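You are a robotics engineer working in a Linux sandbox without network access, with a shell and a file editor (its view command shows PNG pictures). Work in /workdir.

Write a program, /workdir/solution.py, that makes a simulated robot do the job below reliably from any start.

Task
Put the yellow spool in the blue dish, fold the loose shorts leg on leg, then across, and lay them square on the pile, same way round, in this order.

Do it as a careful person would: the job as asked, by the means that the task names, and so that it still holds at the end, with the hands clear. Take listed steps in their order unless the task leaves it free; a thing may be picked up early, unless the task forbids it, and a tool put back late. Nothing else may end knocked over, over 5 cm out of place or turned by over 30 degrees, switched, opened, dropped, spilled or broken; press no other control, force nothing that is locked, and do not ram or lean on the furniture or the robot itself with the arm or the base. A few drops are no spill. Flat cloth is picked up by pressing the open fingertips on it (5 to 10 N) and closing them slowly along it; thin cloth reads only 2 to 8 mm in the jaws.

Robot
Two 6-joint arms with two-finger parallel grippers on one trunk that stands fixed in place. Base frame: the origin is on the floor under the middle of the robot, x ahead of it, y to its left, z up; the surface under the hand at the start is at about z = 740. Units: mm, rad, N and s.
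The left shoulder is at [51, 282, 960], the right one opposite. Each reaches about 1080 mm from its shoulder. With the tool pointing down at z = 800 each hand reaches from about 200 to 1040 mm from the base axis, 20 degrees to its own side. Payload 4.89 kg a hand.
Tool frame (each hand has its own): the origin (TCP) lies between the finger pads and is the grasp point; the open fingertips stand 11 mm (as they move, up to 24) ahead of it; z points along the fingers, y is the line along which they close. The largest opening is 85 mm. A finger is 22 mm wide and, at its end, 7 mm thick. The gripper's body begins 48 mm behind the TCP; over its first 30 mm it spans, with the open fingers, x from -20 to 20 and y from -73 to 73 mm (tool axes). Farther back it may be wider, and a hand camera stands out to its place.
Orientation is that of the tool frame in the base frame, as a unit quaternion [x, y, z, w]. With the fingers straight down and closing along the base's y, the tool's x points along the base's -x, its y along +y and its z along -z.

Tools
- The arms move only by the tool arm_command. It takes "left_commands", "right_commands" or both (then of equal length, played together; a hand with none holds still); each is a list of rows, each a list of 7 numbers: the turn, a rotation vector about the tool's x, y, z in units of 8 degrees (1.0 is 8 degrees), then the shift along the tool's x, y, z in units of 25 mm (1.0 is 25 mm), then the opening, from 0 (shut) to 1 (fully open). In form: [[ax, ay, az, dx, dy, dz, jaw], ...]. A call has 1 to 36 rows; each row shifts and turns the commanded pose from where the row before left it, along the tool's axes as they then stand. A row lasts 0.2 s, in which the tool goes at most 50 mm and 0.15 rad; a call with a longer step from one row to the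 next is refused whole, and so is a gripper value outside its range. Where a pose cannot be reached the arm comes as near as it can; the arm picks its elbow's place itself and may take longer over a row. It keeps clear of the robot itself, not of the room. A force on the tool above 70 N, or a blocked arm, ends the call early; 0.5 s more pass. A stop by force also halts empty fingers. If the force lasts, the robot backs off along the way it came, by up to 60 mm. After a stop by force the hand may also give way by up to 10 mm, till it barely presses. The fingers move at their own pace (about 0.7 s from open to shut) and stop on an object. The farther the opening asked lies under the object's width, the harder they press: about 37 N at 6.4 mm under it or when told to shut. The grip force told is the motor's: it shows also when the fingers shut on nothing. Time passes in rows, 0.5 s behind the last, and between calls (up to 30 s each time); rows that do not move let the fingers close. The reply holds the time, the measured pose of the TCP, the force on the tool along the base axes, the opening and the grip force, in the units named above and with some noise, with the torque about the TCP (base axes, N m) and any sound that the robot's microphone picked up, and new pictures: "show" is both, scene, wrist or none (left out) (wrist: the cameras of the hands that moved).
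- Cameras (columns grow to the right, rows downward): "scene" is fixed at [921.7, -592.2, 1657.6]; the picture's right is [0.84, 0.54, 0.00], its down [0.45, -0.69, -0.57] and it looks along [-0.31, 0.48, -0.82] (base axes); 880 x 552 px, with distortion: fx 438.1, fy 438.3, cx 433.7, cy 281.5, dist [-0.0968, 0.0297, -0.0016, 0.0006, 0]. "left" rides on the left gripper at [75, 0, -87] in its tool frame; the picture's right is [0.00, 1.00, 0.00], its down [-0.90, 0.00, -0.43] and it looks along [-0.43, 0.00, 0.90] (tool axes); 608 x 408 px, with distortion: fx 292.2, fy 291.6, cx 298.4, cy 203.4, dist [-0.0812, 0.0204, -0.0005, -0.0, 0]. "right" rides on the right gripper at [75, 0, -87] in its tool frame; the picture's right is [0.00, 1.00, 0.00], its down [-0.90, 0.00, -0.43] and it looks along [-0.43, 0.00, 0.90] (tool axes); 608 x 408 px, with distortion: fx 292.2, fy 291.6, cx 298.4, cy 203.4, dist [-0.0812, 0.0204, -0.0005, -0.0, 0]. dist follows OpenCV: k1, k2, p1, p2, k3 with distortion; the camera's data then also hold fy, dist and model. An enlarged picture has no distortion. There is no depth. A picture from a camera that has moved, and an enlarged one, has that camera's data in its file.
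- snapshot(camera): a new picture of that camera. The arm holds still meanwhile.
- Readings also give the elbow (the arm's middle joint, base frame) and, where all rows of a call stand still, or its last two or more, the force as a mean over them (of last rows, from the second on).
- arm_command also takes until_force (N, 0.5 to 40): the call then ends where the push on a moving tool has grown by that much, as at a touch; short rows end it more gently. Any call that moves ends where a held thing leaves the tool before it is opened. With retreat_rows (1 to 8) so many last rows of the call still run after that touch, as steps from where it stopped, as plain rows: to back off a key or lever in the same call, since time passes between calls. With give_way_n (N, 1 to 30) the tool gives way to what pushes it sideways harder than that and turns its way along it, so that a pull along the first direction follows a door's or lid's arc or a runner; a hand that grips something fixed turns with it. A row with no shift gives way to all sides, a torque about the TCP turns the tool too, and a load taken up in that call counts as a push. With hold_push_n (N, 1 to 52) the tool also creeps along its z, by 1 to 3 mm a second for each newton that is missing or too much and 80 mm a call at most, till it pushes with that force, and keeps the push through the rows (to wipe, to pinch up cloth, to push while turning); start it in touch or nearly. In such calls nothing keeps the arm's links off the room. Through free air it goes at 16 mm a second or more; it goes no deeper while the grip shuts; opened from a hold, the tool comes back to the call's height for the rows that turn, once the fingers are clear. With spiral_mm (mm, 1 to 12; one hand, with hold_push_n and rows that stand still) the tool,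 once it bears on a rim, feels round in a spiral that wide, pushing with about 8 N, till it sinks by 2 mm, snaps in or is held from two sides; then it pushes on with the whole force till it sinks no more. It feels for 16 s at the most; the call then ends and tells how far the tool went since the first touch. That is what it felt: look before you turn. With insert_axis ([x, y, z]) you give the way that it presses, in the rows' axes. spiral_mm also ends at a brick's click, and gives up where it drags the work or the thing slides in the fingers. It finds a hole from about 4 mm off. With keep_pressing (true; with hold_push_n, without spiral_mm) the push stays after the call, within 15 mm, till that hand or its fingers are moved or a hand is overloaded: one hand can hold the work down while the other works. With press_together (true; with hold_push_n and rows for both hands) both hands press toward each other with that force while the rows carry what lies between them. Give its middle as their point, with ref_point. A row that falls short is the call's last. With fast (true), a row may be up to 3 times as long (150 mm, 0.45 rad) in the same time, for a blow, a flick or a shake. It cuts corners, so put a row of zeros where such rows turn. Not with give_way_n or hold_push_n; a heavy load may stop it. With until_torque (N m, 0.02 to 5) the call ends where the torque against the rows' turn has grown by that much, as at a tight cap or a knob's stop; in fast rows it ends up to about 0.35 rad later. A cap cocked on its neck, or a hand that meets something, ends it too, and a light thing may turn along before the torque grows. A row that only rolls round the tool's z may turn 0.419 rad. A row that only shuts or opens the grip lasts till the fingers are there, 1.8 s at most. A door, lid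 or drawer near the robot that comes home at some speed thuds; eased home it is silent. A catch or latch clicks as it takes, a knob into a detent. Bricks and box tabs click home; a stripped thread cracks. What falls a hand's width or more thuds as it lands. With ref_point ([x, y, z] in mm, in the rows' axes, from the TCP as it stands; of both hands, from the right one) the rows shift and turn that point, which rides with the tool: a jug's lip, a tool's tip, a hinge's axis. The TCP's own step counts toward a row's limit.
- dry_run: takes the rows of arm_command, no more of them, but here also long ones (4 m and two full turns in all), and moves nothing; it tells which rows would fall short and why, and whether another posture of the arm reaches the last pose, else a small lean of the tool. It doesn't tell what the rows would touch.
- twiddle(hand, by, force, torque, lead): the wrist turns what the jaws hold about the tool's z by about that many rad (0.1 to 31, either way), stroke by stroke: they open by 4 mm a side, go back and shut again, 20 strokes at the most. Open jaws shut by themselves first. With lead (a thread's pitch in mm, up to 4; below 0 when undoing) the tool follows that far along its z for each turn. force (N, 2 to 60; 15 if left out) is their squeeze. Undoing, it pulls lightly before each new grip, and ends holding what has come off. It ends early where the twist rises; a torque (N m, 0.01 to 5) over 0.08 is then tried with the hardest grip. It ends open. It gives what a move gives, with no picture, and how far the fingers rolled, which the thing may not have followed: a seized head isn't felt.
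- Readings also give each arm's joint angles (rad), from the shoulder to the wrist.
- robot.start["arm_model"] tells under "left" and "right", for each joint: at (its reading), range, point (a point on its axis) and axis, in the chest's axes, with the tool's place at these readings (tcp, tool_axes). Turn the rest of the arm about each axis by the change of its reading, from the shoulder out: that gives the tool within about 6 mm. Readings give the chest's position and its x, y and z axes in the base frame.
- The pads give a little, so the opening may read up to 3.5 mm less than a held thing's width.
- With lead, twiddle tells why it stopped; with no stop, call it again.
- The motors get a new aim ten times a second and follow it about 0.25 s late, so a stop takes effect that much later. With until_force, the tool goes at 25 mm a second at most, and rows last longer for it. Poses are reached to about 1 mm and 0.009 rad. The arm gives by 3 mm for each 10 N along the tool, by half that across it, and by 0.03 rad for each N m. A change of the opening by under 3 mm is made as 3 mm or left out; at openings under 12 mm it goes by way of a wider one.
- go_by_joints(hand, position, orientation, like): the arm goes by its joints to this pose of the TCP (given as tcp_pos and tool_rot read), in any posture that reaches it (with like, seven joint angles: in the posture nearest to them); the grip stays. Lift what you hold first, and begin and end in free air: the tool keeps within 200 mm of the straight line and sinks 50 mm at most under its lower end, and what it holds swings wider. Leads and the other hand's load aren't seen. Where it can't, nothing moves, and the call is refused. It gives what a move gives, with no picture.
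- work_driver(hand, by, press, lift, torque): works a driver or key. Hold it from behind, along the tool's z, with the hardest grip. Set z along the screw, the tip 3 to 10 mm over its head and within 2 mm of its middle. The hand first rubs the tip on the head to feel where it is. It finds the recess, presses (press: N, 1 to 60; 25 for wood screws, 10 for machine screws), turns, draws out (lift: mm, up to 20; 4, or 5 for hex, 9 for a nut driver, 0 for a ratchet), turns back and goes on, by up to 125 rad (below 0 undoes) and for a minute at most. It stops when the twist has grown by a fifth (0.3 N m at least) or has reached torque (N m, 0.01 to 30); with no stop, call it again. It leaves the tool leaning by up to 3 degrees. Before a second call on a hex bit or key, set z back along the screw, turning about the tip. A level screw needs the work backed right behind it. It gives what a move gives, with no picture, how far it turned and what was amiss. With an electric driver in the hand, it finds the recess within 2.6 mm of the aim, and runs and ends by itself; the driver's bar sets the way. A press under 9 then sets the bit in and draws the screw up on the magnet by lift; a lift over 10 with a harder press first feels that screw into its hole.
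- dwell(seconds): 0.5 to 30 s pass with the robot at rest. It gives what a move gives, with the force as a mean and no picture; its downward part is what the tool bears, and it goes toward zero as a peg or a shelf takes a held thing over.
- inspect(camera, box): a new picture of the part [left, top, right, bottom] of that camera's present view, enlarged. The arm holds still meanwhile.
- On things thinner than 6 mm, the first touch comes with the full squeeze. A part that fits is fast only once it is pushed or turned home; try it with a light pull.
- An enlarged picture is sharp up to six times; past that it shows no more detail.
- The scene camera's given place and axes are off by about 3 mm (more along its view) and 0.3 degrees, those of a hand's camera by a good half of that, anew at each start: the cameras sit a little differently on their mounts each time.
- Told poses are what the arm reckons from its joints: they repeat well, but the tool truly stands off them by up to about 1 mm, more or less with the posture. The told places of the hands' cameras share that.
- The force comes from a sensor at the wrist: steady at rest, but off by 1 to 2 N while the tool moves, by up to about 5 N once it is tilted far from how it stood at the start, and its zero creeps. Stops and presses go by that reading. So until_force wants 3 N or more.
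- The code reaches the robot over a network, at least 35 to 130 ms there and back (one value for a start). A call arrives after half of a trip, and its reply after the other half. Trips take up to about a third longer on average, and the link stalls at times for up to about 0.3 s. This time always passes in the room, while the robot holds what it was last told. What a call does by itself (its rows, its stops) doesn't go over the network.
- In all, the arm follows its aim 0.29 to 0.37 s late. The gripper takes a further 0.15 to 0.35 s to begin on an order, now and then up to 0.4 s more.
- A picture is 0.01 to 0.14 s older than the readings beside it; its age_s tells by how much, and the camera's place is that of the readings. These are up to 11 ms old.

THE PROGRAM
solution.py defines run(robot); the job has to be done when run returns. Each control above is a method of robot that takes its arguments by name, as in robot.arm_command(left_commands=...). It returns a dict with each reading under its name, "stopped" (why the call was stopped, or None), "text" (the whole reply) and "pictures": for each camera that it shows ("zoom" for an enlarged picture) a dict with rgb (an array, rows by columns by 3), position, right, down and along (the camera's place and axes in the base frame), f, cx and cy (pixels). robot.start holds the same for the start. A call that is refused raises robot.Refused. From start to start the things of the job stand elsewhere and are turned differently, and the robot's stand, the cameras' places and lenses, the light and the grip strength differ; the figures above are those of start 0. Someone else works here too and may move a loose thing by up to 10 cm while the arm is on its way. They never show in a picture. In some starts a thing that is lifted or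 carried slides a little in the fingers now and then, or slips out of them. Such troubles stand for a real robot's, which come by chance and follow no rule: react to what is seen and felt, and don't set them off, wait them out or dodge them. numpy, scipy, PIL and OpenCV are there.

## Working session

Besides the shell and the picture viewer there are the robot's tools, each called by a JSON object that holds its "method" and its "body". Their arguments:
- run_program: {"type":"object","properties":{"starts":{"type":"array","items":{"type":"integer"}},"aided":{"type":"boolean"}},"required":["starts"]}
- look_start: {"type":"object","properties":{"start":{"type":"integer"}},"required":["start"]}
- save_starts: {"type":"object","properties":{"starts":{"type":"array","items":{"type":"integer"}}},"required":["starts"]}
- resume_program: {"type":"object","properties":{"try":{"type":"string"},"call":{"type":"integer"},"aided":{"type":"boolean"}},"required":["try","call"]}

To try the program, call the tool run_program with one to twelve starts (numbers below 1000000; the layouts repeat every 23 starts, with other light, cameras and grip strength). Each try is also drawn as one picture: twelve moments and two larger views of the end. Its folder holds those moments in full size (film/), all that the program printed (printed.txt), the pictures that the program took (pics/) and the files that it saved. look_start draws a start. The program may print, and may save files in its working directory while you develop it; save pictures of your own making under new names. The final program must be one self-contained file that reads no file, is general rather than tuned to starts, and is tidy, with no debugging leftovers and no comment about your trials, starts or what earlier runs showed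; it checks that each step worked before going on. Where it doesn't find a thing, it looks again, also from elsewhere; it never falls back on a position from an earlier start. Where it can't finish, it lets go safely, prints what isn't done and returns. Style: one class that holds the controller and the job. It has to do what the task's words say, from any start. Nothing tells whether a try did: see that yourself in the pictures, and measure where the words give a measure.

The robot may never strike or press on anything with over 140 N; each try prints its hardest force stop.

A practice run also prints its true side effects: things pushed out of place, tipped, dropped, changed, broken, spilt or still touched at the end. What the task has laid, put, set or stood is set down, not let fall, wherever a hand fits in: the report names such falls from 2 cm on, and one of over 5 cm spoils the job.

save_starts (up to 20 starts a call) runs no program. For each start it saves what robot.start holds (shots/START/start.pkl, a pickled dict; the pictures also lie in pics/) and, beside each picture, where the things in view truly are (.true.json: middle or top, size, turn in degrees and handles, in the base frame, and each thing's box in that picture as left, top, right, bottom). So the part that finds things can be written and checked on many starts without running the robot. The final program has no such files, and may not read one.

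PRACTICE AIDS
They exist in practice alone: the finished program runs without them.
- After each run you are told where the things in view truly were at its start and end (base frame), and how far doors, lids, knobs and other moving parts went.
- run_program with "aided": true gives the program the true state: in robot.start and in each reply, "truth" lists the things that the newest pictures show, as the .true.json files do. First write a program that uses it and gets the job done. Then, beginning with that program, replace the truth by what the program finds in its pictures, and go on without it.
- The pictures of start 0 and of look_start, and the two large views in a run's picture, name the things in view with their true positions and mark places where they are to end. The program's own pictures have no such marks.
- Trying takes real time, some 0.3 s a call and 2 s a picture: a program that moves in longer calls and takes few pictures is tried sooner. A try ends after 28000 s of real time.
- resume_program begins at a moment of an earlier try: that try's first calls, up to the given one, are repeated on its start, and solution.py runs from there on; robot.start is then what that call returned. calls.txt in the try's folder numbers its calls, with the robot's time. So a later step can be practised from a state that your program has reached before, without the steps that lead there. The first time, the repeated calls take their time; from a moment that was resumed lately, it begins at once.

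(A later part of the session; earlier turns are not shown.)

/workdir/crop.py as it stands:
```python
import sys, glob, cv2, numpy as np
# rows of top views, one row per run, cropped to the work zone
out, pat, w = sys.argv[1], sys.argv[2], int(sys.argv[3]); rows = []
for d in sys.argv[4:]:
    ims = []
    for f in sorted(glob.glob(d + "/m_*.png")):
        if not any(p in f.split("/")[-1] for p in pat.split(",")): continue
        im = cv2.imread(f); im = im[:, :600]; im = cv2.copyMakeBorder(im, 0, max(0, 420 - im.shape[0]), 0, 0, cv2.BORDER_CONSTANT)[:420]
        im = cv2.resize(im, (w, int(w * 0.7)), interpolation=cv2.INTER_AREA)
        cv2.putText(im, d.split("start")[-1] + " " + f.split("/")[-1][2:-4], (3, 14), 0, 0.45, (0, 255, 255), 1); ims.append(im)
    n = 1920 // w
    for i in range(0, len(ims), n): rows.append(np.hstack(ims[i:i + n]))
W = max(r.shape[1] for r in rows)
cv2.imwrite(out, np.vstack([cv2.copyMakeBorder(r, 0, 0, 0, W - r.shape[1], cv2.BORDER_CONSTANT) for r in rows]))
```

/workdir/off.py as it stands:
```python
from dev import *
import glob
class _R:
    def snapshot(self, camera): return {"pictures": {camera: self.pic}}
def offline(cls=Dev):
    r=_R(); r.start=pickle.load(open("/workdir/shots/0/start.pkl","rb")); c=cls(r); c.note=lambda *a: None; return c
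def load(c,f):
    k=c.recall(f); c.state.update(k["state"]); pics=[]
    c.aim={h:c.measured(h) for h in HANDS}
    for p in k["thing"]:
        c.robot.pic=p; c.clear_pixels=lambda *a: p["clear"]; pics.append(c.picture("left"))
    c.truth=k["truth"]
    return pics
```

```bash
cd /workdir && cat runs/010_start0/log.txt | cut -c1-260 | head -150; cat shots/0/*.true.json 2>/dev/null | head -60
```

```text
[    6    2.4]  cmd 8  L[579, 330, 1341] g85.3 F[-0.5, -1.3, -0.6] R[579, -480, 1340] g85.3 F[-0.1, 0.3, -0.6] miss 1  
[    9    2.4] truth survey [[594.0, 303.0, 741.0], [634.0, 191.0, 741.0], [743.0, 212.0, 744.0], [721.0, 361.0, 742.0]] [686.0, 239.0, 741.0] 0.17 866.0
[    9    2.4] [[350.0, -946.0], [1108.0, 646.0]] False
[   12    4.1]  cmd 3  L[691, 340, 1289] g85.3 F[0.2, 0.2, 0.6] R[692, -474, 1289] g85.3 F[-0.1, -0.3, 0.1] miss 1  
[   15    4.1] truth survey [[594.0, 303.0, 741.0], [634.0, 191.0, 741.0], [743.0, 212.0, 744.0], [721.0, 361.0, 742.0]] [686.0, 239.0, 741.0] 0.17 866.0
[   15    4.1] [[350.0, -946.0], [1106.0, 648.0]] False
[   19    6.3]  cmd 5  L[479, 330, 1281] g85.3 F[0.1, -0.5, -0.1] R[480, -481, 1280] g85.3 F[-0.1, -0.7, 0.1] miss 2  
[   23    6.3] truth survey [[594.0, 303.0, 741.0], [634.0, 191.0, 741.0], [743.0, 212.0, 744.0], [721.0, 361.0, 742.0]] [686.0, 239.0, 741.0] 0.17 866.0
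[   24    6.3] [[348.0, -946.0], [1106.0, 648.0]] True
[   27    8.8]  cmd 6  L[430, 520, 1140] g85.3 F[-0.3, -0.6, 0.0] miss 0  
[   32   11.9]  cmd 11  R[881, -372, 969] g85.3 F[-0.2, -0.3, -0.3] miss 1  
[   38   14.7]  cmd 10  R[603, -45, 921] g85.3 F[-0.8, -0.6, 0.2] miss 0  
[   39   14.7] spool (array([540.8, -40.5]), 130.1561659044574) dish (array([ 850. , -370.6]), 89.87612915039062)
[   43   16.9]  cmd 7  R[541, -40, 856] g72.3 F[-0.1, 0.2, 0.6] miss 0  
[   53   20.6]  cmd 6  R[541, -40, 766] g35.1 F[0.0, -0.5, 1.1] miss 1  
[   55   21.9]  cmd 3  R[541, -40, 808] g35.1 F[-0.3, -0.1, -0.5] miss 0  
[   63   25.2]  cmd 13  R[850, -370, 807] g35.1 F[-0.2, 0.1, -0.9] miss 1  
[   66   25.2] over dish 1202 748 0
[   69   27.1]  cmd 5  R[850, -370, 770] g35.1 F[-0.8, -0.2, 0.3] miss 1  
[   73   29.3]  cmd 5  R[850, -370, 860] g49.7 F[0.0, -0.1, -0.5] miss 1  
[   74   30.2]  cmd 1  L[430, 520, 1140] g85.3 F[0.2, -0.2, -0.6] miss 0  
[   76   31.5]  cmd 3  R[894, -371, 965] g85.3 F[-0.9, -0.3, -0.7] miss 1  
[   79   32.5]  cmd 1  R[896, -372, 925] g85.3 F[-0.1, 0.3, 0.1] miss 0  
[   80   32.5] spool (array([ 852.4, -367.4]), 179.62458091942008) dish (array([ 849.8, -370.8]), 89.70893096923828)
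[   84   35.1]  cmd 9  R[637, -598, 1141] g85.3 F[0.3, -0.2, 0.3] miss 1  
[   86   35.1] kept 4 pile
[   86   35.1] truth pile [[594.0, 303.0, 741.0], [634.0, 191.0, 741.0], [743.0, 212.0, 744.0], [721.0, 361.0, 742.0]] [686.0, 239.0, 741.0] 0.17 866.0
[   91   38.7]  cmd 12  L[681, 474, 1309] g85.3 F[-1.1, -0.6, 0.0] R[586, -61, 1311] g85.3 F[0.8, 0.0, -0.1] miss 1  
[   95   38.7] kept 6 look
[   95   38.7] truth look [[594.0, 303.0, 741.0], [634.0, 191.0, 741.0], [743.0, 212.0, 744.0], [721.0, 361.0, 742.0]] [686.0, 239.0, 741.0] 0.17 866.0
[   95   38.7] fit (array([784.4,  20.9]), 101.96823693046487, np.float64(279.20620086097614)) area 41016
[   95   38.7] truth fit [[594.0, 303.0, 741.0], [634.0, 191.0, 741.0], [743.0, 212.0, 744.0], [721.0, 361.0, 742.0]] [686.0, 239.0, 741.0] 0.17 866.0
[   96   38.7] edges []
[  105   42.7]  cmd 11  R[430, -519, 1139] g85.3 F[0.3, -0.2, -0.3] miss 1  
[  113   45.4]  cmd 10  L[650, 284, 916] g85.3 F[-0.1, -0.2, -0.3] miss 1  
[  323   52.3]  cmd 5  L[649, 284, 815] g8.1 F[-1.0, -0.8, 0.6] miss 1  
[  365   53.5]  cmd 2  L[650, 285, 875] g7.3 F[0.1, -0.6, -1.3] miss 1  
[  365   53.5] trail left [498. 510.] 90.0 0.0
[  592   61.2]  cmd 35 {'fast': True} L[498, 511, 930] g4.4 F[-1.2, -0.8, -0.7] R[525, 55, 1126] g85.3 F[-0.3, -0.8, -0.3] miss 1  
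[  596   61.2] kept 9 tail
[  596   61.2] truth tail [[483.0, 175.0, 742.0], [503.0, 410.0, 786.0], [417.0, 434.0, 741.0], [559.0, 181.0, 786.0]] [421.0, 311.0, 747.0] 0.27 938.0
[  647   64.0]  cmd 9  R[499, 186, 835] g46.3 F[-0.1, -0.6, 0.2] miss 1  
[  665   65.3]  cmd 3  R[500, 186, 765] g46.3 F[-0.1, -0.4, 1.1] miss 1  
[  781   73.0]  cmd 5 {'hold_push_n': 7.0} R[499, 187, 766] g4.7 F[-0.8, 0.6, 7.6] miss 1  
[  811   74.8]  cmd 2  R[499, 186, 793] g2.1 F[0.0, 1.5, -0.9] miss 3  
[  840   76.8]  cmd 3  L[498, 510, 990] g60.1 F[-0.6, -0.1, -0.2] R[499, 186, 853] g2.1 F[0.0, -0.5, -1.0] miss 4  
[  840   76.8] trail right [ 618. -450.] -90.0 0.0
[  916   84.8]  cmd 31 {'fast': True} L[638, 40, 1128] g84.8 F[-0.2, -0.2, -0.2] R[617, -449, 1080] g2.1 F[-0.1, 0.8, -1.1] miss 1  
[  918   84.8] kept 11 tail
[  918   84.8] truth tail [[581.0, -454.0, 1034.0], [567.0, 67.0, 753.0], [647.0, 52.0, 757.0], [816.0, -264.0, 759.0]] [720.0, -115.0, 746.0] 0.48 1069.0
[  940   88.0]  cmd 11  L[575, 46, 836] g46.0 F[-0.8, -0.6, 0.1] miss 1  
[  955   90.2]  cmd 3  L[575, 46, 766] g46.0 F[-1.0, -0.1, 0.7] miss 1  
[ 1019   97.8]  cmd 5 {'hold_push_n': 7.0} L[576, 45, 767] g4.7 F[1.1, 0.8, 7.1] miss 1  
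[ 1029   98.9]  cmd 2  L[575, 46, 793] g4.4 F[-1.6, -0.3, -0.6] miss 4  
[ 1064  102.3]  cmd 13 {'fast': True} L[983, 361, 1246] g2.3 F[-0.6, -0.6, -0.8] R[983, -209, 1248] g2.1 F[-1.6, 0.1, -1.7] miss 4  
[ 1084  105.2]  cmd 6 {'until_force': 4} L[984, 407, 1245] g2.3 F[-0.1, -2.1, -1.5] R[982, -254, 1248] g2.1 F[-0.8, 1.9, -1.0] miss 11 stopped in row 6 (left hand): the force on the tool changed by as much as was asked; the commanded pose now lies on the row's
[ 1084  105.2] lay [423.  75.] 0 span 590
[ 1158  110.3]  cmd 22  L[426, 371, 770] g2.9 F[2.4, 0.1, 11.0] R[425, -220, 770] g2.1 F[1.8, 1.0, 5.3] miss 4  
[ 1194  113.8]  cmd 4  L[424, 370, 851] g40.3 F[-1.7, 0.5, -0.5] R[424, -220, 852] g40.0 F[0.2, 0.1, -0.4] miss 2  
[ 1200  116.8]  cmd 11  L[661, 285, 1309] g85.3 F[-0.7, 0.3, -0.5] R[606, -148, 1308] g85.3 F[-0.7, 0.6, 0.6] miss 2  
[ 1203  116.8] kept 13 look
[ 1203  116.8] truth look [[414.0, -189.0, 741.0], [428.0, 384.0, 753.0], [861.0, 252.0, 748.0], [861.0, -115.0, 755.0]] [863.0, 63.0, 744.0] 0.76 777.0
[ 1204  116.8] fit (array([888.8,  57.6]), 179.0435585845108, np.float64(117.31910602098127)) area 183364
[ 1204  116.8] truth fit [[414.0, -189.0, 741.0], [428.0, 384.0, 753.0], [861.0, 252.0, 748.0], [861.0, -115.0, 755.0]] [863.0, 63.0, 744.0] 0.76 777.0
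[ 1205  116.8] edges [('waist', np.float64(1.26), [[868.0, -110.0], [861.0, 246.0]], (356, 0.01, np.float64(0.9), -87, 83, 77)), ('seam', np.float64(1.07), [[411.0, -205.0], [868.0, -110.0]], (467, 0.05, np.float64(0.81), -9, 78, 83)), ('seam', np.float64(1.05
[ 1215  123.3]  cmd 12  L[849, 228, 836] g46.0 F[-0.3, 0.0, 0.1] R[856, -93, 836] g46.3 F[0.6, 0.4, 0.2] miss 2  
[ 1223  124.6]  cmd 3  L[850, 228, 766] g46.0 F[-1.0, 0.4, 0.5] R[856, -92, 766] g46.3 F[0.1, 0.4, 0.8] miss 2  
[ 1259  127.5]  cmd 5 {'hold_push_n': 7.0} L[850, 211, 767] g8.1 F[-2.7, -1.4, 10.8] R[856, -76, 767] g5.2 F[1.0, 1.4, 10.6] miss 3  
[ 1276  128.6]  cmd 2  L[849, 210, 790] g6.5 F[-1.5, -0.6, -0.7] R[855, -76, 791] g4.7 F[-0.7, 0.9, -0.1] miss 7  
[ 1321  132.0]  cmd 13 {'fast': True} L[296, 93, 1234] g6.5 F[-0.7, 0.0, -0.5] R[366, -171, 1234] g4.7 F[-0.3, 0.7, -1.5] miss 7  
[ 1337  133.4]  cmd 4 {'until_force': 4} L[293, 102, 1233] g6.5 F[-0.1, -3.6, -0.4] R[369, -179, 1234] g5.2 F[-0.8, 2.4, -1.3] miss 28 stopped in row 3 (left hand): the force on the tool changed by as much as was asked; the commanded pose now lies on the row's
[ 1337  133.4] lay [848. 100.] 15 span 283.35528140056084
[ 1406  138.1]  cmd 20  L[810, 238, 769] g6.5 F[-1.0, -1.4, -0.1] R[885, -43, 770] g4.7 F[-1.7, 0.7, 5.3] miss 6  
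[ 1426  140.1]  cmd 6  L[806, 255, 769] g46.3 F[-1.3, -0.5, -0.1] R[890, -60, 768] g46.3 F[-0.3, -0.2, -0.2] miss 6  
[ 1432  141.4]  cmd 3  L[806, 255, 845] g46.3 F[-1.1, -0.2, 0.6] R[890, -59, 843] g46.3 F[0.1, -0.5, -0.2] miss 5  
[ 1437  144.5]  cmd 12  L[655, 258, 1312] g85.3 F[-0.2, -0.4, -0.3] R[613, -170, 1306] g85.3 F[0.3, 0.1, 0.1] miss 2  
[ 1441  146.1]  cmd 3  L[527, 233, 1303] g85.3 F[-1.1, 0.3, -0.6] R[688, -212, 1325] g85.3 F[0.0, 0.1, 0.1] miss 2  
[ 1444  146.1] kept 16 look
[ 1444  146.1] truth look [[473.0, -287.0, 753.0], [332.0, 278.0, 736.0], [815.0, 263.0, 745.0], [890.0, -67.0, 745.0]] [857.0, 93.0, 745.0] 0.89 768.0
[ 1445  146.1] fit (array([859.1,  91.3]), -167.76040936763997, np.float64(19.697722901660782)) area 213556
[ 1445  146.1] truth fit [[473.0, -287.0, 753.0], [332.0, 278.0, 736.0], [815.0, 263.0, 745.0], [890.0, -67.0, 745.0]] [857.0, 93.0, 745.0] 0.89 768.0
[ 1445  146.1] halving {'left': (array([794., 252., 766.]), 12, 0), 'right': (array([383., 281., 768.]), 12, 13)}
[ 1452  151.2]  cmd 16  L[793, 253, 838] g38.0 F[-1.3, -1.1, 0.2] R[383, 276, 835] g37.7 F[0.3, -0.4, -0.3] miss 5  
[ 1459  152.6]  cmd 3  L[793, 253, 767] g38.0 F[-0.8, 0.4, 0.8] R[384, 276, 766] g37.7 F[-0.8, -0.1, 1.5] miss 6  
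[ 1492  155.1]  cmd 5 {'hold_push_n': 7.0} L[789, 253, 767] g6.0 F[0.5, -0.8, 7.6] R[386, 276, 766] g2.3 F[-2.1, 0.2, 8.7] miss 5  
[ 1505  156.2]  cmd 2  L[788, 253, 792] g6.0 F[-0.8, -0.4, -0.7] R[386, 275, 792] g2.3 F[0.3, -0.3, -0.5] miss 5  
[ 1564  161.9]  cmd 24  L[852, -66, 775] g6.5 F[-2.0, -0.3, 1.7] R[499, -275, 777] g2.3 F[1.1, 2.7, 1.7] miss 6  
[ 1594  164.4]  cmd 8  L[862, -110, 774] g30.4 F[-1.3, 0.2, 0.5] R[508, -319, 776] g29.6 F[0.3, 0.2, 0.7] miss 7  
[ 1603  165.8]  cmd 3  L[862, -110, 844] g30.4 F[-0.2, 0.6, -1.0] R[508, -319, 846] g29.6 F[-0.1, -0.2, -0.3] miss 7  
[ 1609  168.4]  cmd 9  L[729, 142, 1160] g84.8 F[-0.8, -0.2, -0.2] R[680, -263, 1158] g85.3 F[-0.8, 0.2, -0.7] miss 6  
[ 1613  170.3]  cmd 4  L[549, 129, 1157] g84.8 F[0.0, -0.1, -0.2] R[809, -280, 1171] g85.3 F[-1.2, 0.1, -0.2] miss 5  
[ 1615  170.3] kept 25 look
[ 1615  170.3] truth look [[478.0, -298.0, 742.0], [458.0, -283.0, 755.0], [885.0, -90.0, 782.0], [899.0, -90.0, 749.0]] [871.0, 68.0, 757.0] 0.46 782.0
[ 1616  170.3] fit (array([865.9,  74.2]), -169.19776066479807, np.float64(24.364595590805944)) area 109960
[ 1616  170.3] truth fit [[478.0, -298.0, 742.0], [458.0, -283.0, 755.0], [885.0, -90.0, 782.0], [899.0, -90.0, 749.0]] [871.0, 68.0, 757.0] 0.46 782.0
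[ 1616  170.3] fold_hanging [523.   0.] 0 32 {'left': (array([604.,  -5., 766.]), -79, 0), 'right': (array([ 640., -193.,  766.]), -259, 0)}
[ 1622  175.1]  cmd 13  L[604, -4, 830] g54.9 F[-0.6, 0.5, -0.9] R[640, -193, 833] g55.1 F[0.0, -0.1, 0.6] miss 6  
[ 1629  176.4]  cmd 3  L[604, -4, 764] g55.1 F[-2.0, -0.1, 9.0] R[640, -193, 764] g55.6 F[0.3, -0.7, 3.7] miss 2  
[ 1680  180.3]  cmd 5 {'hold_push_n': 7.0} L[604, -5, 770] g7.3 F[0.4, -2.1, 8.6] R[640, -193, 769] g7.5 F[1.0, 1.3, 6.5] miss 4  
[ 1696  181.4]  cmd 2  L[604, -4, 795] g6.8 F[0.2, -2.0, -0.6] R[640, -193, 795] g7.5 F[-0.7, 1.5, 0.0] miss 5  
[ 1752  184.0]  cmd 8 {'fast': True} L[853, 93, 1055] g6.8 F[-1.0, -0.5, -2.2] R[854, -96, 1056] g7.5 F[-0.5, -0.2, -1.4] miss 5  
[ 1816  187.5]  cmd 13  L[522, 97, 774] g6.8 F[0.8, -0.3, 3.1] R[523, -95, 774] g7.3 F[-0.9, 1.4, 3.7] miss 2  
[ 1839  190.1]  cmd 5  L[501, 97, 851] g25.5 F[-1.2, 0.4, -0.9] R[502, -95, 851] g25.2 F[-1.0, -0.4, 0.2] miss 3  
[ 1843  193.2]  cmd 12  L[749, 184, 1119] g85.3 F[-1.5, -0.3, -0.5] R[668, -194, 1118] g85.3 F[0.2, 0.8, 0.8] miss 4  
[ 1846  193.2] kept 34 look
[ 1846  193.2] truth look [[706.0, -155.0, 746.0], [662.0, -127.0, 746.0], [784.0, -32.0, 779.0], [800.0, -15.0, 750.0]] [784.0, 132.0, 761.0] 0.3 780.0
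[ 1846  193.2] fit (array([516.6, 127.2]), 0.8129797715892112, np.float64(24.85227904229683)) area 72248
[ 1846  193.2] truth fit [[706.0, -155.0, 746.0], [662.0, -127.0, 746.0], [784.0, -32.0, 779.0], [800.0, -15.0, 750.0]] [784.0, 132.0, 761.0] 0.3 780.0
[ 1850  196.4]  cmd 10  L[434, 518, 1142] g85.3 F[-1.3, -0.2, -0.1] miss 4  
[ 1850  196.4] transfer [525.   2. 774.] -269 [ 453.8 -600.2] 32
[ 1855  199.4]  cmd 11  R[526, 3, 842] g45.5 F[-0.1, -0.2, 1.3] miss 3  
[ 1862  200.7]  cmd 3  R[525, 3, 772] g46.0 F[0.5, 0.1, 2.4] miss 2  
[ 1976  208.7]  cmd 5 {'hold_push_n': 7.0} R[525, 3, 772] g7.3 F[-1.3, -1.4, 7.6] miss 2  
[ 1990  210.5]  cmd 2  R[526, 2, 799] g3.6 F[-0.3, -0.1, -0.2] miss 3  
[ 2031  217.4]  cmd 31  R[767, -583, 1053] g3.6 F[-0.3, 1.3, -1.3] miss 5  
[ 2064  221.2]  cmd 15  R[457, -602, 805] g3.6 F[2.1, 0.2, 0.8] miss 4  
[ 2074  223.4]  cmd 5  R[435, -602, 883] g21.6 F[-0.6, -0.3, -0.1] miss 4  
[ 2077  226.7]  cmd 13  R[642, -598, 1138] g85.3 F[-0.6, -0.2, -0.3] miss 5  
[ 2078  226.7] kept 39 end
[ 2078  226.7] truth end [[696.0, -291.0, 743.0], [678.0, -619.0, 777.0], [719.0, -656.0, 793.0], [769.0, -336.0, 755.0]] [735.0, -498.0, 773.0] 0.32 816.0
```

```bash
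cd /workdir && ls runs/022_start0 runs/023_start0 && head -1 runs/02[0-3]_start0/log.txt runs/019_start0/log.txt && python3 zoom.py v/s.jpg 220 480 "runs/010_start0/k_04_pile.pkl@587,-610,772" runs/02[0-3]_start0/k_*laid.pkl@587,-610,785 2>&1 | tail -3; ls runs/0{19,20,21,22,23}_start0/k_*
```

```text
runs/022_start0:
calls.txt
film
film.png
log.txt
printed.txt
solution.py

runs/023_start0:
calls.txt
film
film.png
k_07_laid.pkl
log.txt
p_01_hung_scene.jpg
p_02_tilted_scene.jpg
p_03_tilted_right.jpg
p_04_a_scene.jpg
p_05_b_scene.jpg
p_06_c_scene.jpg
p_07_laid.jpg
pics
printed.txt
solution.py
==> runs/020_start0/log.txt <==
[    6  196.4] {}

==> runs/021_start0/log.txt <==
[    2  196.4] {'phi': 30}

==> runs/022_start0/log.txt <==
[    2  196.4] {'phi': 48, 'u': 30}

==> runs/023_start0/log.txt <==
[    3  196.4] {'phi': 48, 'u': 30}

==> runs/019_start0/log.txt <==
[    6  196.4] {}
runs/020_start0/k_11_laid.pkl
runs/021_start0/k_07_laid.pkl
runs/023_start0/k_07_laid.pklls: cannot access 'runs/019_start0/k_*': No such file or directory
ls: cannot access 'runs/022_start0/k_*': No such file or directory
```

```bash
cd /workdir && python3 zoom.py v/s.jpg 220 480 "runs/010_start0/k_04_pile.pkl@587,-610,772" "runs/010_start0/k_34_look.pkl@650,0,760" runs/021_start0/k_07_laid.pkl@587,-610,785 runs/023_start0/k_07_laid.pkl@587,-610,785; cat runs/021_start0/printed.txt | tail -30; python3 -c "
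import json,glob
for f in glob.glob('shots/0/**/*.json',recursive=True)+glob.glob('start0/pics/*true*'): print(f)
"; ls shots/0; ls pics | head
```

```text
shots/0/pics/000_left.json
shots/0/pics/000_scene.json
shots/0/pics/000_scene.true.json
shots/0/pics/000_right.true.json
shots/0/pics/000_left.true.json
shots/0/pics/000_right.json
pics
start.pkl
```

View /workdir/v/s.jpg

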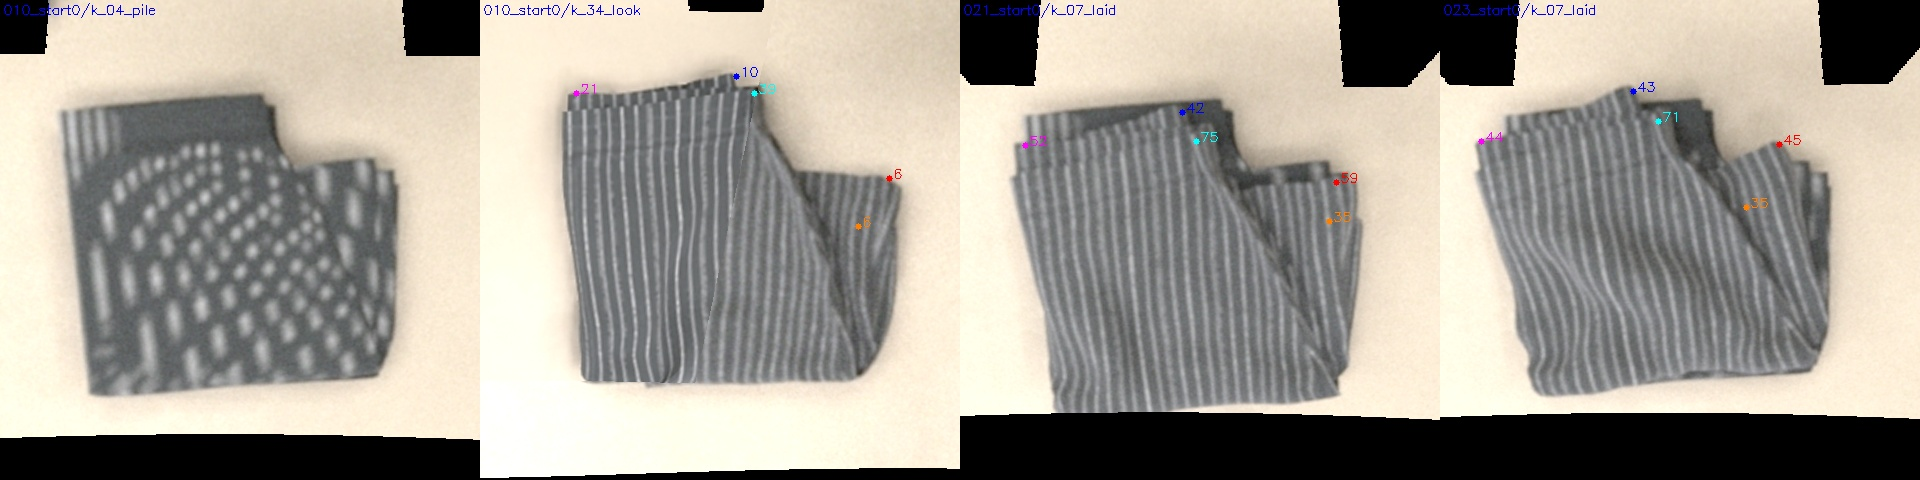

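```bash
cd /workdir && python3 crop.py v/s.jpg tail,fit 240 runs/010_start*; for n in 1 6 7 8 10; do echo == $n; grep -E "fit \(|ERROR|bridge|fold_hanging|halving|hold_push" runs/010_start$n/log.txt | cut -c1-200; done
```

```text
== 1
[  112   43.4] fit (array([572.3,  93.3]), 96.77564256830917, np.float64(283.73577291480245)) area 40012
[  782   77.2]  cmd 5 {'hold_push_n': 7.0} R[493, 217, 767] g5.9 F[-0.2, 0.9, 5.8] miss 2  
[ 1009   98.8]  cmd 5 {'hold_push_n': 7.0} L[416, 172, 767] g3.0 F[-0.4, 0.2, 6.8] miss 2  
[ 1196  119.7] fit (array([635.7, 336.6]), -124.92619777639705, np.float64(236.64880475261367)) area 175520
[ 1262  130.4]  cmd 5 {'hold_push_n': 7.0} L[752, 208, 767] g7.8 F[-0.4, -1.3, 12.5] R[676, -69, 767] g4.4 F[-3.0, -1.3, 11.4] miss 3  
[ 1448  146.9] fit (array([842.7,  99.2]), -179.69630148101479, np.float64(21.318857525604354)) area 213536
[ 1448  146.9] bridge 320.08303916016587
[ 1448  146.9] fold_hanging [600. 150.] -75 32 {'left': (array([818.,  96., 766.]), 0, 0), 'right': (array([523., 101., 766.]), 0, 0)}
[ 1514  156.7]  cmd 5 {'hold_push_n': 7.0} L[817, 96, 768] g7.8 F[0.0, -1.2, 7.0] R[523, 101, 767] g3.3 F[1.0, 1.7, 6.3] miss 2  
[ 1629  171.5] fit (array([769.2, 195.8]), -165.66648085258964, np.float64(19.606278380650377)) area 109304
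[ 1629  171.5] fold_hanging [525.   0.] 0 32 {'left': (array([512., 105., 766.]), -76, 0), 'right': (array([562., -92., 766.]), -256, 0)}
[ 1702  180.1]  cmd 5 {'hold_push_n': 7.0} L[513, 105, 772] g8.9 F[1.7, -0.5, 10.7] R[561, -93, 769] g7.0 F[-0.1, 1.4, 5.6] miss 6  
[ 1877  194.5] fit (array([515.2, 127.4]), 0.19430078887196564, np.float64(17.22416445488574)) area 72296
[ 1948  205.4]  cmd 5 {'hold_push_n': 7.0} R[524, 3, 773] g3.7 F[0.0, 0.2, 5.5] miss 1  
== 6
[   98   40.3] fit (array([677.4,  -8.4]), 94.28471677995475, np.float64(284.0884984257108)) area 40468
[  754   74.4]  cmd 5 {'hold_push_n': 7.0} R[553, 187, 769] g7.8 F[1.4, -0.5, 6.9] miss 4  
[ 1002   99.9]  cmd 5 {'hold_push_n': 7.0} L[495, 23, 767] g3.1 F[0.3, -0.8, 6.3] miss 3  
[ 1187  120.3] fit (array([816.8,  40.8]), 179.03361691894125, np.float64(146.13747862828876)) area 144128
[ 1228  130.3]  cmd 5 {'hold_push_n': 7.0} L[415, 372, 765] g3.7 F[-0.7, -0.4, 1.9] R[824, -65, 766] g27.6 F[-2.2, 0.7, 4.3] miss 6 stopped in row 5 (left hand): the force on the tool passed its limit
[ 1228  130.3] ERROR stopped in row 5 (left hand): the force on the tool passed its limit at 70 N (the readings are from after the stop); the commanded pose is now the measured one
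[ 1326  142.2] fit (array([815.5,  44.6]), 179.85714470560288, np.float64(143.9845411026837)) area 143052
[ 1377  151.4]  cmd 5 {'hold_push_n': 7.0} L[410, 371, 764] g3.1 F[-2.8, -0.6, 8.9] R[820, -66, 767] g2.8 F[-0.5, 0.1, 8.6] miss 3  
[ 1551  170.8] fit (array([843.4,  64.3]), 178.31073123214514, np.float64(110.28251375403438)) area 176156
[ 1603  181.1]  cmd 5 {'hold_push_n': 7.0} L[798, 199, 768] g5.6 F[-0.9, 0.9, 11.7] R[783, -84, 768] g8.7 F[-0.4, 2.0, 11.0] miss 3  
[ 1761  201.0] fit (array([856.2,  75.1]), -171.70706146724052, np.float64(17.582991251148137)) area 219088
[ 1800  210.4]  cmd 5 {'hold_push_n': 7.0} L[360, 269, 766] g4.0 F[1.7, 0.3, 4.5] R[449, -252, 766] g4.7 F[-2.9, 0.8, 15.3] miss 6  
== 7
[   83   32.1] fit (array([ 656.7, -347.4]), 72.76559249208876, np.float64(280.73245235503833)) area 39872
[  705   63.8]  cmd 5 {'hold_push_n': 7.0} R[547, 46, 767] g2.4 F[-1.1, -0.6, 8.9] miss 2  
[  974   86.9]  cmd 5 {'hold_push_n': 7.0} L[568, 65, 767] g4.8 F[-0.4, -2.0, 6.7] miss 2  
[ 1159  106.2] fit (array([377.5, 250.2]), -32.84385820644282, np.float64(210.4438249841692)) area 139320
[ 1228  117.2]  cmd 5 {'hold_push_n': 7.0} L[853, 238, 766] g3.6 F[-0.8, 1.2, 9.7] R[439, -186, 764] g4.5 F[-3.2, 0.1, 9.7] miss 4  
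[ 1434  135.7] fit (array([887.6,  73.9]), -179.70363996867306, np.float64(118.09424634370403)) area 171272
[ 1488  144.9]  cmd 5 {'hold_push_n': 7.0} L[839, 212, 766] g8.4 F[-0.9, 0.0, 11.8] R[842, -48, 768] g5.7 F[-1.0, 0.8, 11.2] miss 2  
[ 1625  162.1] fit (array([872. ,  87.5]), 177.85371381142068, np.float64(32.20271585417623)) area 202340
[ 1625  162.1] bridge 340.0000000000001
[ 1625  162.1] fold_hanging [642. 200.] -70 32 {'left': (array([847.,  89., 766.]), -2, 0), 'right': (array([532., 101., 766.]), -2, 0)}
[ 1755  176.3]  cmd 5 {'hold_push_n': 7.0} L[848, 91, 768] g8.4 F[-2.2, 0.8, 6.0] R[534, 99, 772] g2.1 F[2.4, 1.0, 7.0] miss 6  
[ 1883  192.0] fit (array([813.8, 266.8]), -157.946922864638, np.float64(28.253792825466867)) area 114924
[ 1883  192.0] fold_hanging [517.   0.] 0 32 {'left': (array([570., 145., 766.]), -68, 0), 'right': (array([647., -47., 766.]), -248, 0)}
[ 1974  204.4]  cmd 5 {'hold_push_n': 7.0} L[569, 144, 769] g4.5 F[-1.8, -1.2, 7.4] R[645, -47, 769] g8.7 F[-1.8, 0.2, 7.5] miss 4  
[ 2069  217.9] fit (array([516. , 128.8]), -0.985846834074075, np.float64(16.22221438502042)) area 71444
[ 2100  229.1]  cmd 5 {'hold_push_n': 7.0} R[516, 2, 771] g3.6 F[-0.9, 0.3, 7.3] miss 3  
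== 8
[   96   40.4] fit (array([661.1,   8.9]), 96.40417481140231, np.float64(279.5746736729082)) area 40816
[  772   74.3]  cmd 5 {'hold_push_n': 7.0} R[472, 182, 766] g5.6 F[-0.9, 1.3, 6.6] miss 1  
[ 1013   97.8]  cmd 5 {'hold_push_n': 7.0} L[817, 88, 767] g2.6 F[0.5, -0.3, 7.4] miss 1  
[ 1237  119.7] fit (array([363. ,  15.8]), 53.09896782731148, np.float64(302.7652818839587)) area 82948
[ 1309  133.2]  cmd 5 {'hold_push_n': 7.0} L[414, 533, 766] g3.6 F[-0.2, 0.4, 8.8] miss 4  
[ 1587  156.6]  cmd 5 {'hold_push_n': 7.0} R[410, -69, 769] g5.9 F[0.8, 1.0, 6.0] miss 5  
[ 1812  179.2]  cmd 5 {'hold_push_n': 7.0} L[713, 84, 768] g3.3 F[-0.1, 0.3, 7.3] miss 4  
[ 1982  199.9] fit (array([316.5,  35.5]), 36.07503317193188, np.float64(203.94643248130063)) area 141452
[ 2009  208.4]  cmd 5 {'hold_push_n': 7.0} L[404, 509, 766] g3.6 F[-3.0, -3.5, 24.1] R[783, 66, 766] g2.6 F[0.9, 0.2, 6.3] miss 11  
[ 2103  226.6] fit (array([839.3, 212.5]), 178.4900319897155, np.float64(106.7904535326055)) area 176328
[ 2132  235.6]  cmd 5 {'hold_push_n': 7.0} L[794, 340, 768] g5.6 F[-1.6, 0.5, 13.2] R[779, 66, 767] g5.3 F[-2.4, 1.6, 11.1] miss 3  
[ 2234  253.4] fit (array([829.6, 204.7]), 179.3804002118134, np.float64(20.242562737417973)) area 217188
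[ 2234  253.4] bridge 330.0590106848182
[ 2234  253.4] fold_hanging [596. 225.] -75 32 {'left': (array([805., 205., 766.]), -1, 0), 'right': (array([500., 215., 766.]), -1, 0)}
[ 2292  267.7]  cmd 5 {'hold_push_n': 7.0} L[804, 210, 768] g5.3 F[-2.4, -1.2, 8.2] R[501, 214, 766] g1.3 F[-0.7, 0.5, 7.1] miss 5  
== 10
[  104   42.0] fit (array([ 680.1, -286.1]), 102.75652523559125, np.float64(279.4642537822092)) area 40312
[  664   67.8]  cmd 5 {'hold_push_n': 7.0} R[498, 133, 769] g6.0 F[0.6, 1.7, 7.5] miss 3  
[  912   86.4]  cmd 5 {'hold_push_n': 7.0} L[648, -13, 767] g3.1 F[-0.1, -1.1, 6.1] miss 2  
[ 1084  106.5] fit (array([ 238.5, -199.5]), 38.60288903359615, np.float64(238.3195507984372)) area 97192
[ 1177  119.4]  cmd 5 {'hold_push_n': 7.0} L[366, 296, 767] g4.0 F[-0.6, 0.2, 6.5] miss 5  
[ 1494  142.1]  cmd 5 {'hold_push_n': 7.0} R[424, -103, 767] g7.9 F[-1.2, -0.5, 7.5] miss 2  
[ 1695  164.8]  cmd 5 {'hold_push_n': 7.0} L[555, 32, 767] g5.2 F[-0.5, -0.7, 5.8] miss 1  
[ 1883  185.6] fit (array([557.8, 163.5]), -120.13008642190154, np.float64(318.9847342220542)) area 92796
[ 1972  202.0]  cmd 5 {'hold_push_n': 7.0} L[376, 283, 764] g5.2 F[0.9, -1.5, 6.9] miss 2  
[ 2090  222.0]  cmd 5 {'hold_push_n': 7.0} R[393, -124, 764] g6.5 F[-3.5, 1.3, 6.9] miss 5  
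[ 2219  245.1]  cmd 5 {'hold_push_n': 7.0} L[581, 26, 767] g6.0 F[-1.8, 1.1, 7.6] miss 1  
[ 2320  266.7] fit (array([ 346.9, -218.2]), 56.27007727960303, np.float64(226.0953633538672)) area 98688
[ 2377  283.6]  cmd 5 {'hold_push_n': 7.0} L[383, 304, 767] g7.2 F[0.4, 0.0, 3.3] miss 2  
[ 2467  299.0]  cmd 5 {'hold_push_n': 7.0} R[395, -104, 767] g8.8 F[0.4, 2.9, 9.1] miss 5  
[ 2572  316.1]  cmd 5 {'hold_push_n': 7.0} L[551, 42, 767] g5.5 F[0.4, -0.7, 6.9] miss 1  
[ 2671  334.4] fit (array([756.4, -28.6]), -179.1325766393595, np.float64(149.57877730317497)) area 139652
[ 2690  342.7]  cmd 5 {'hold_push_n': 7.0} L[369, 314, 765] g3.1 F[-1.0, 0.2, 1.0] R[761, -137, 766] g17.2 F[0.8, 0.0, 2.2] miss 7 stopped in row 5 (left hand): the force on the tool passed its limit 
[ 2690  342.7] ERROR stopped in row 5 (left hand): the force on the tool passed its limit at 70 N (the readings are from after the stop); the commanded pose is now the measured one
```

View /workdir/v/s.jpg

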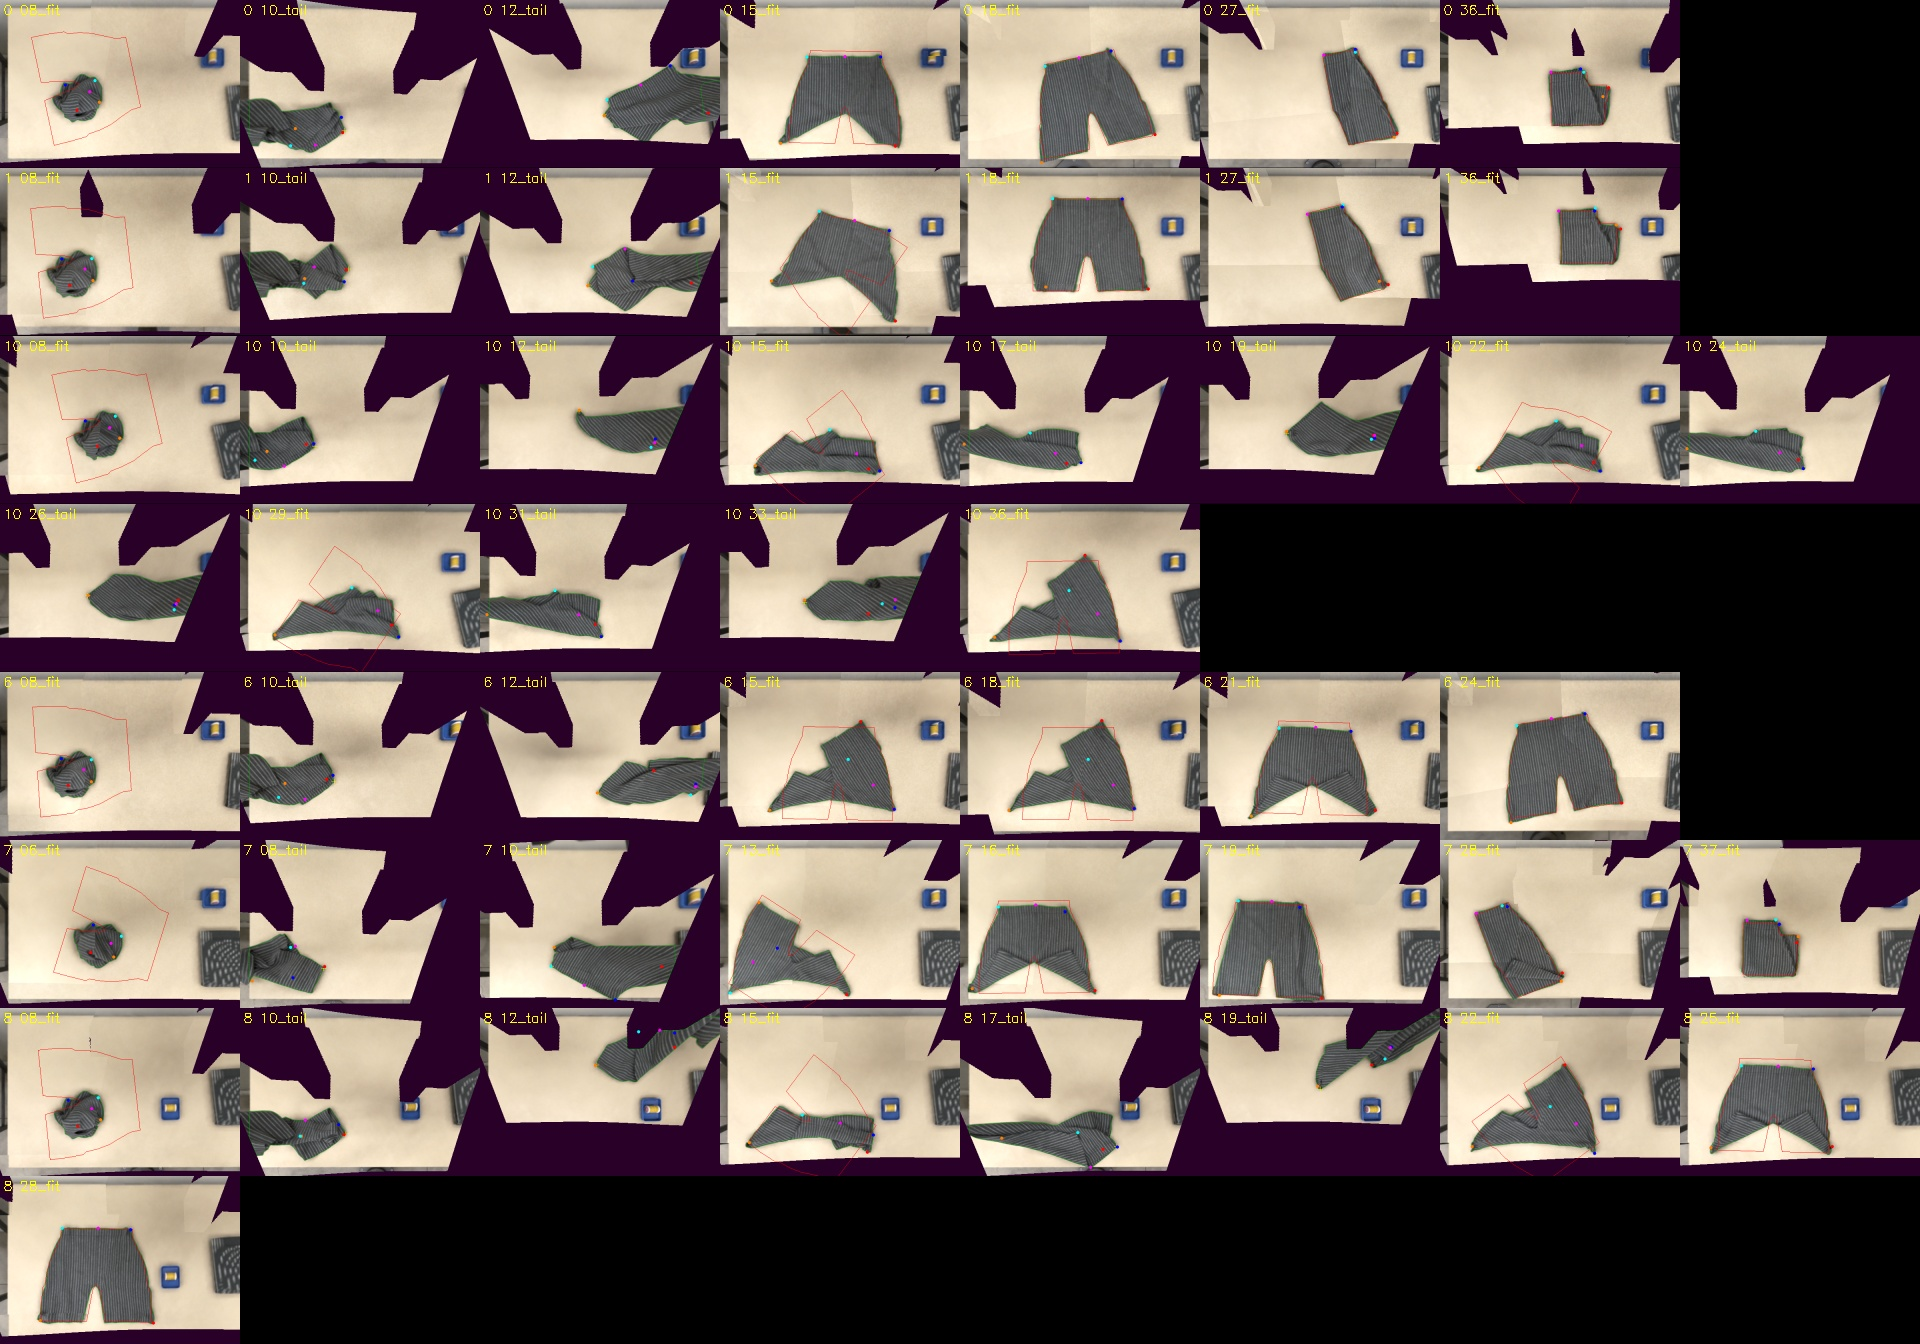

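```bash
cd /workdir && ls runs/010_start{1,7}/k_*; python3 zoom.py v/s.jpg 330 640 runs/010_start1/k_16_look.pkl runs/010_start1/k_25_look.pkl runs/010_start1/k_34_look.pkl runs/010_start7/k_17_look.pkl runs/010_start7/k_26_look.pkl runs/010_start7/k_35_look.pkl
```

```text
runs/010_start1/k_04_pile.pkl
runs/010_start1/k_06_look.pkl
runs/010_start1/k_09_tail.pkl
runs/010_start1/k_11_tail.pkl
runs/010_start1/k_13_look.pkl
runs/010_start1/k_16_look.pkl
runs/010_start1/k_25_look.pkl
runs/010_start1/k_34_look.pkl
runs/010_start1/k_39_end.pkl
runs/010_start7/k_02_pile.pkl
runs/010_start7/k_04_look.pkl
runs/010_start7/k_07_tail.pkl
runs/010_start7/k_09_tail.pkl
runs/010_start7/k_11_look.pkl
runs/010_start7/k_14_look.pkl
runs/010_start7/k_17_look.pkl
runs/010_start7/k_26_look.pkl
runs/010_start7/k_35_look.pkl
runs/010_start7/k_40_end.pkl
```

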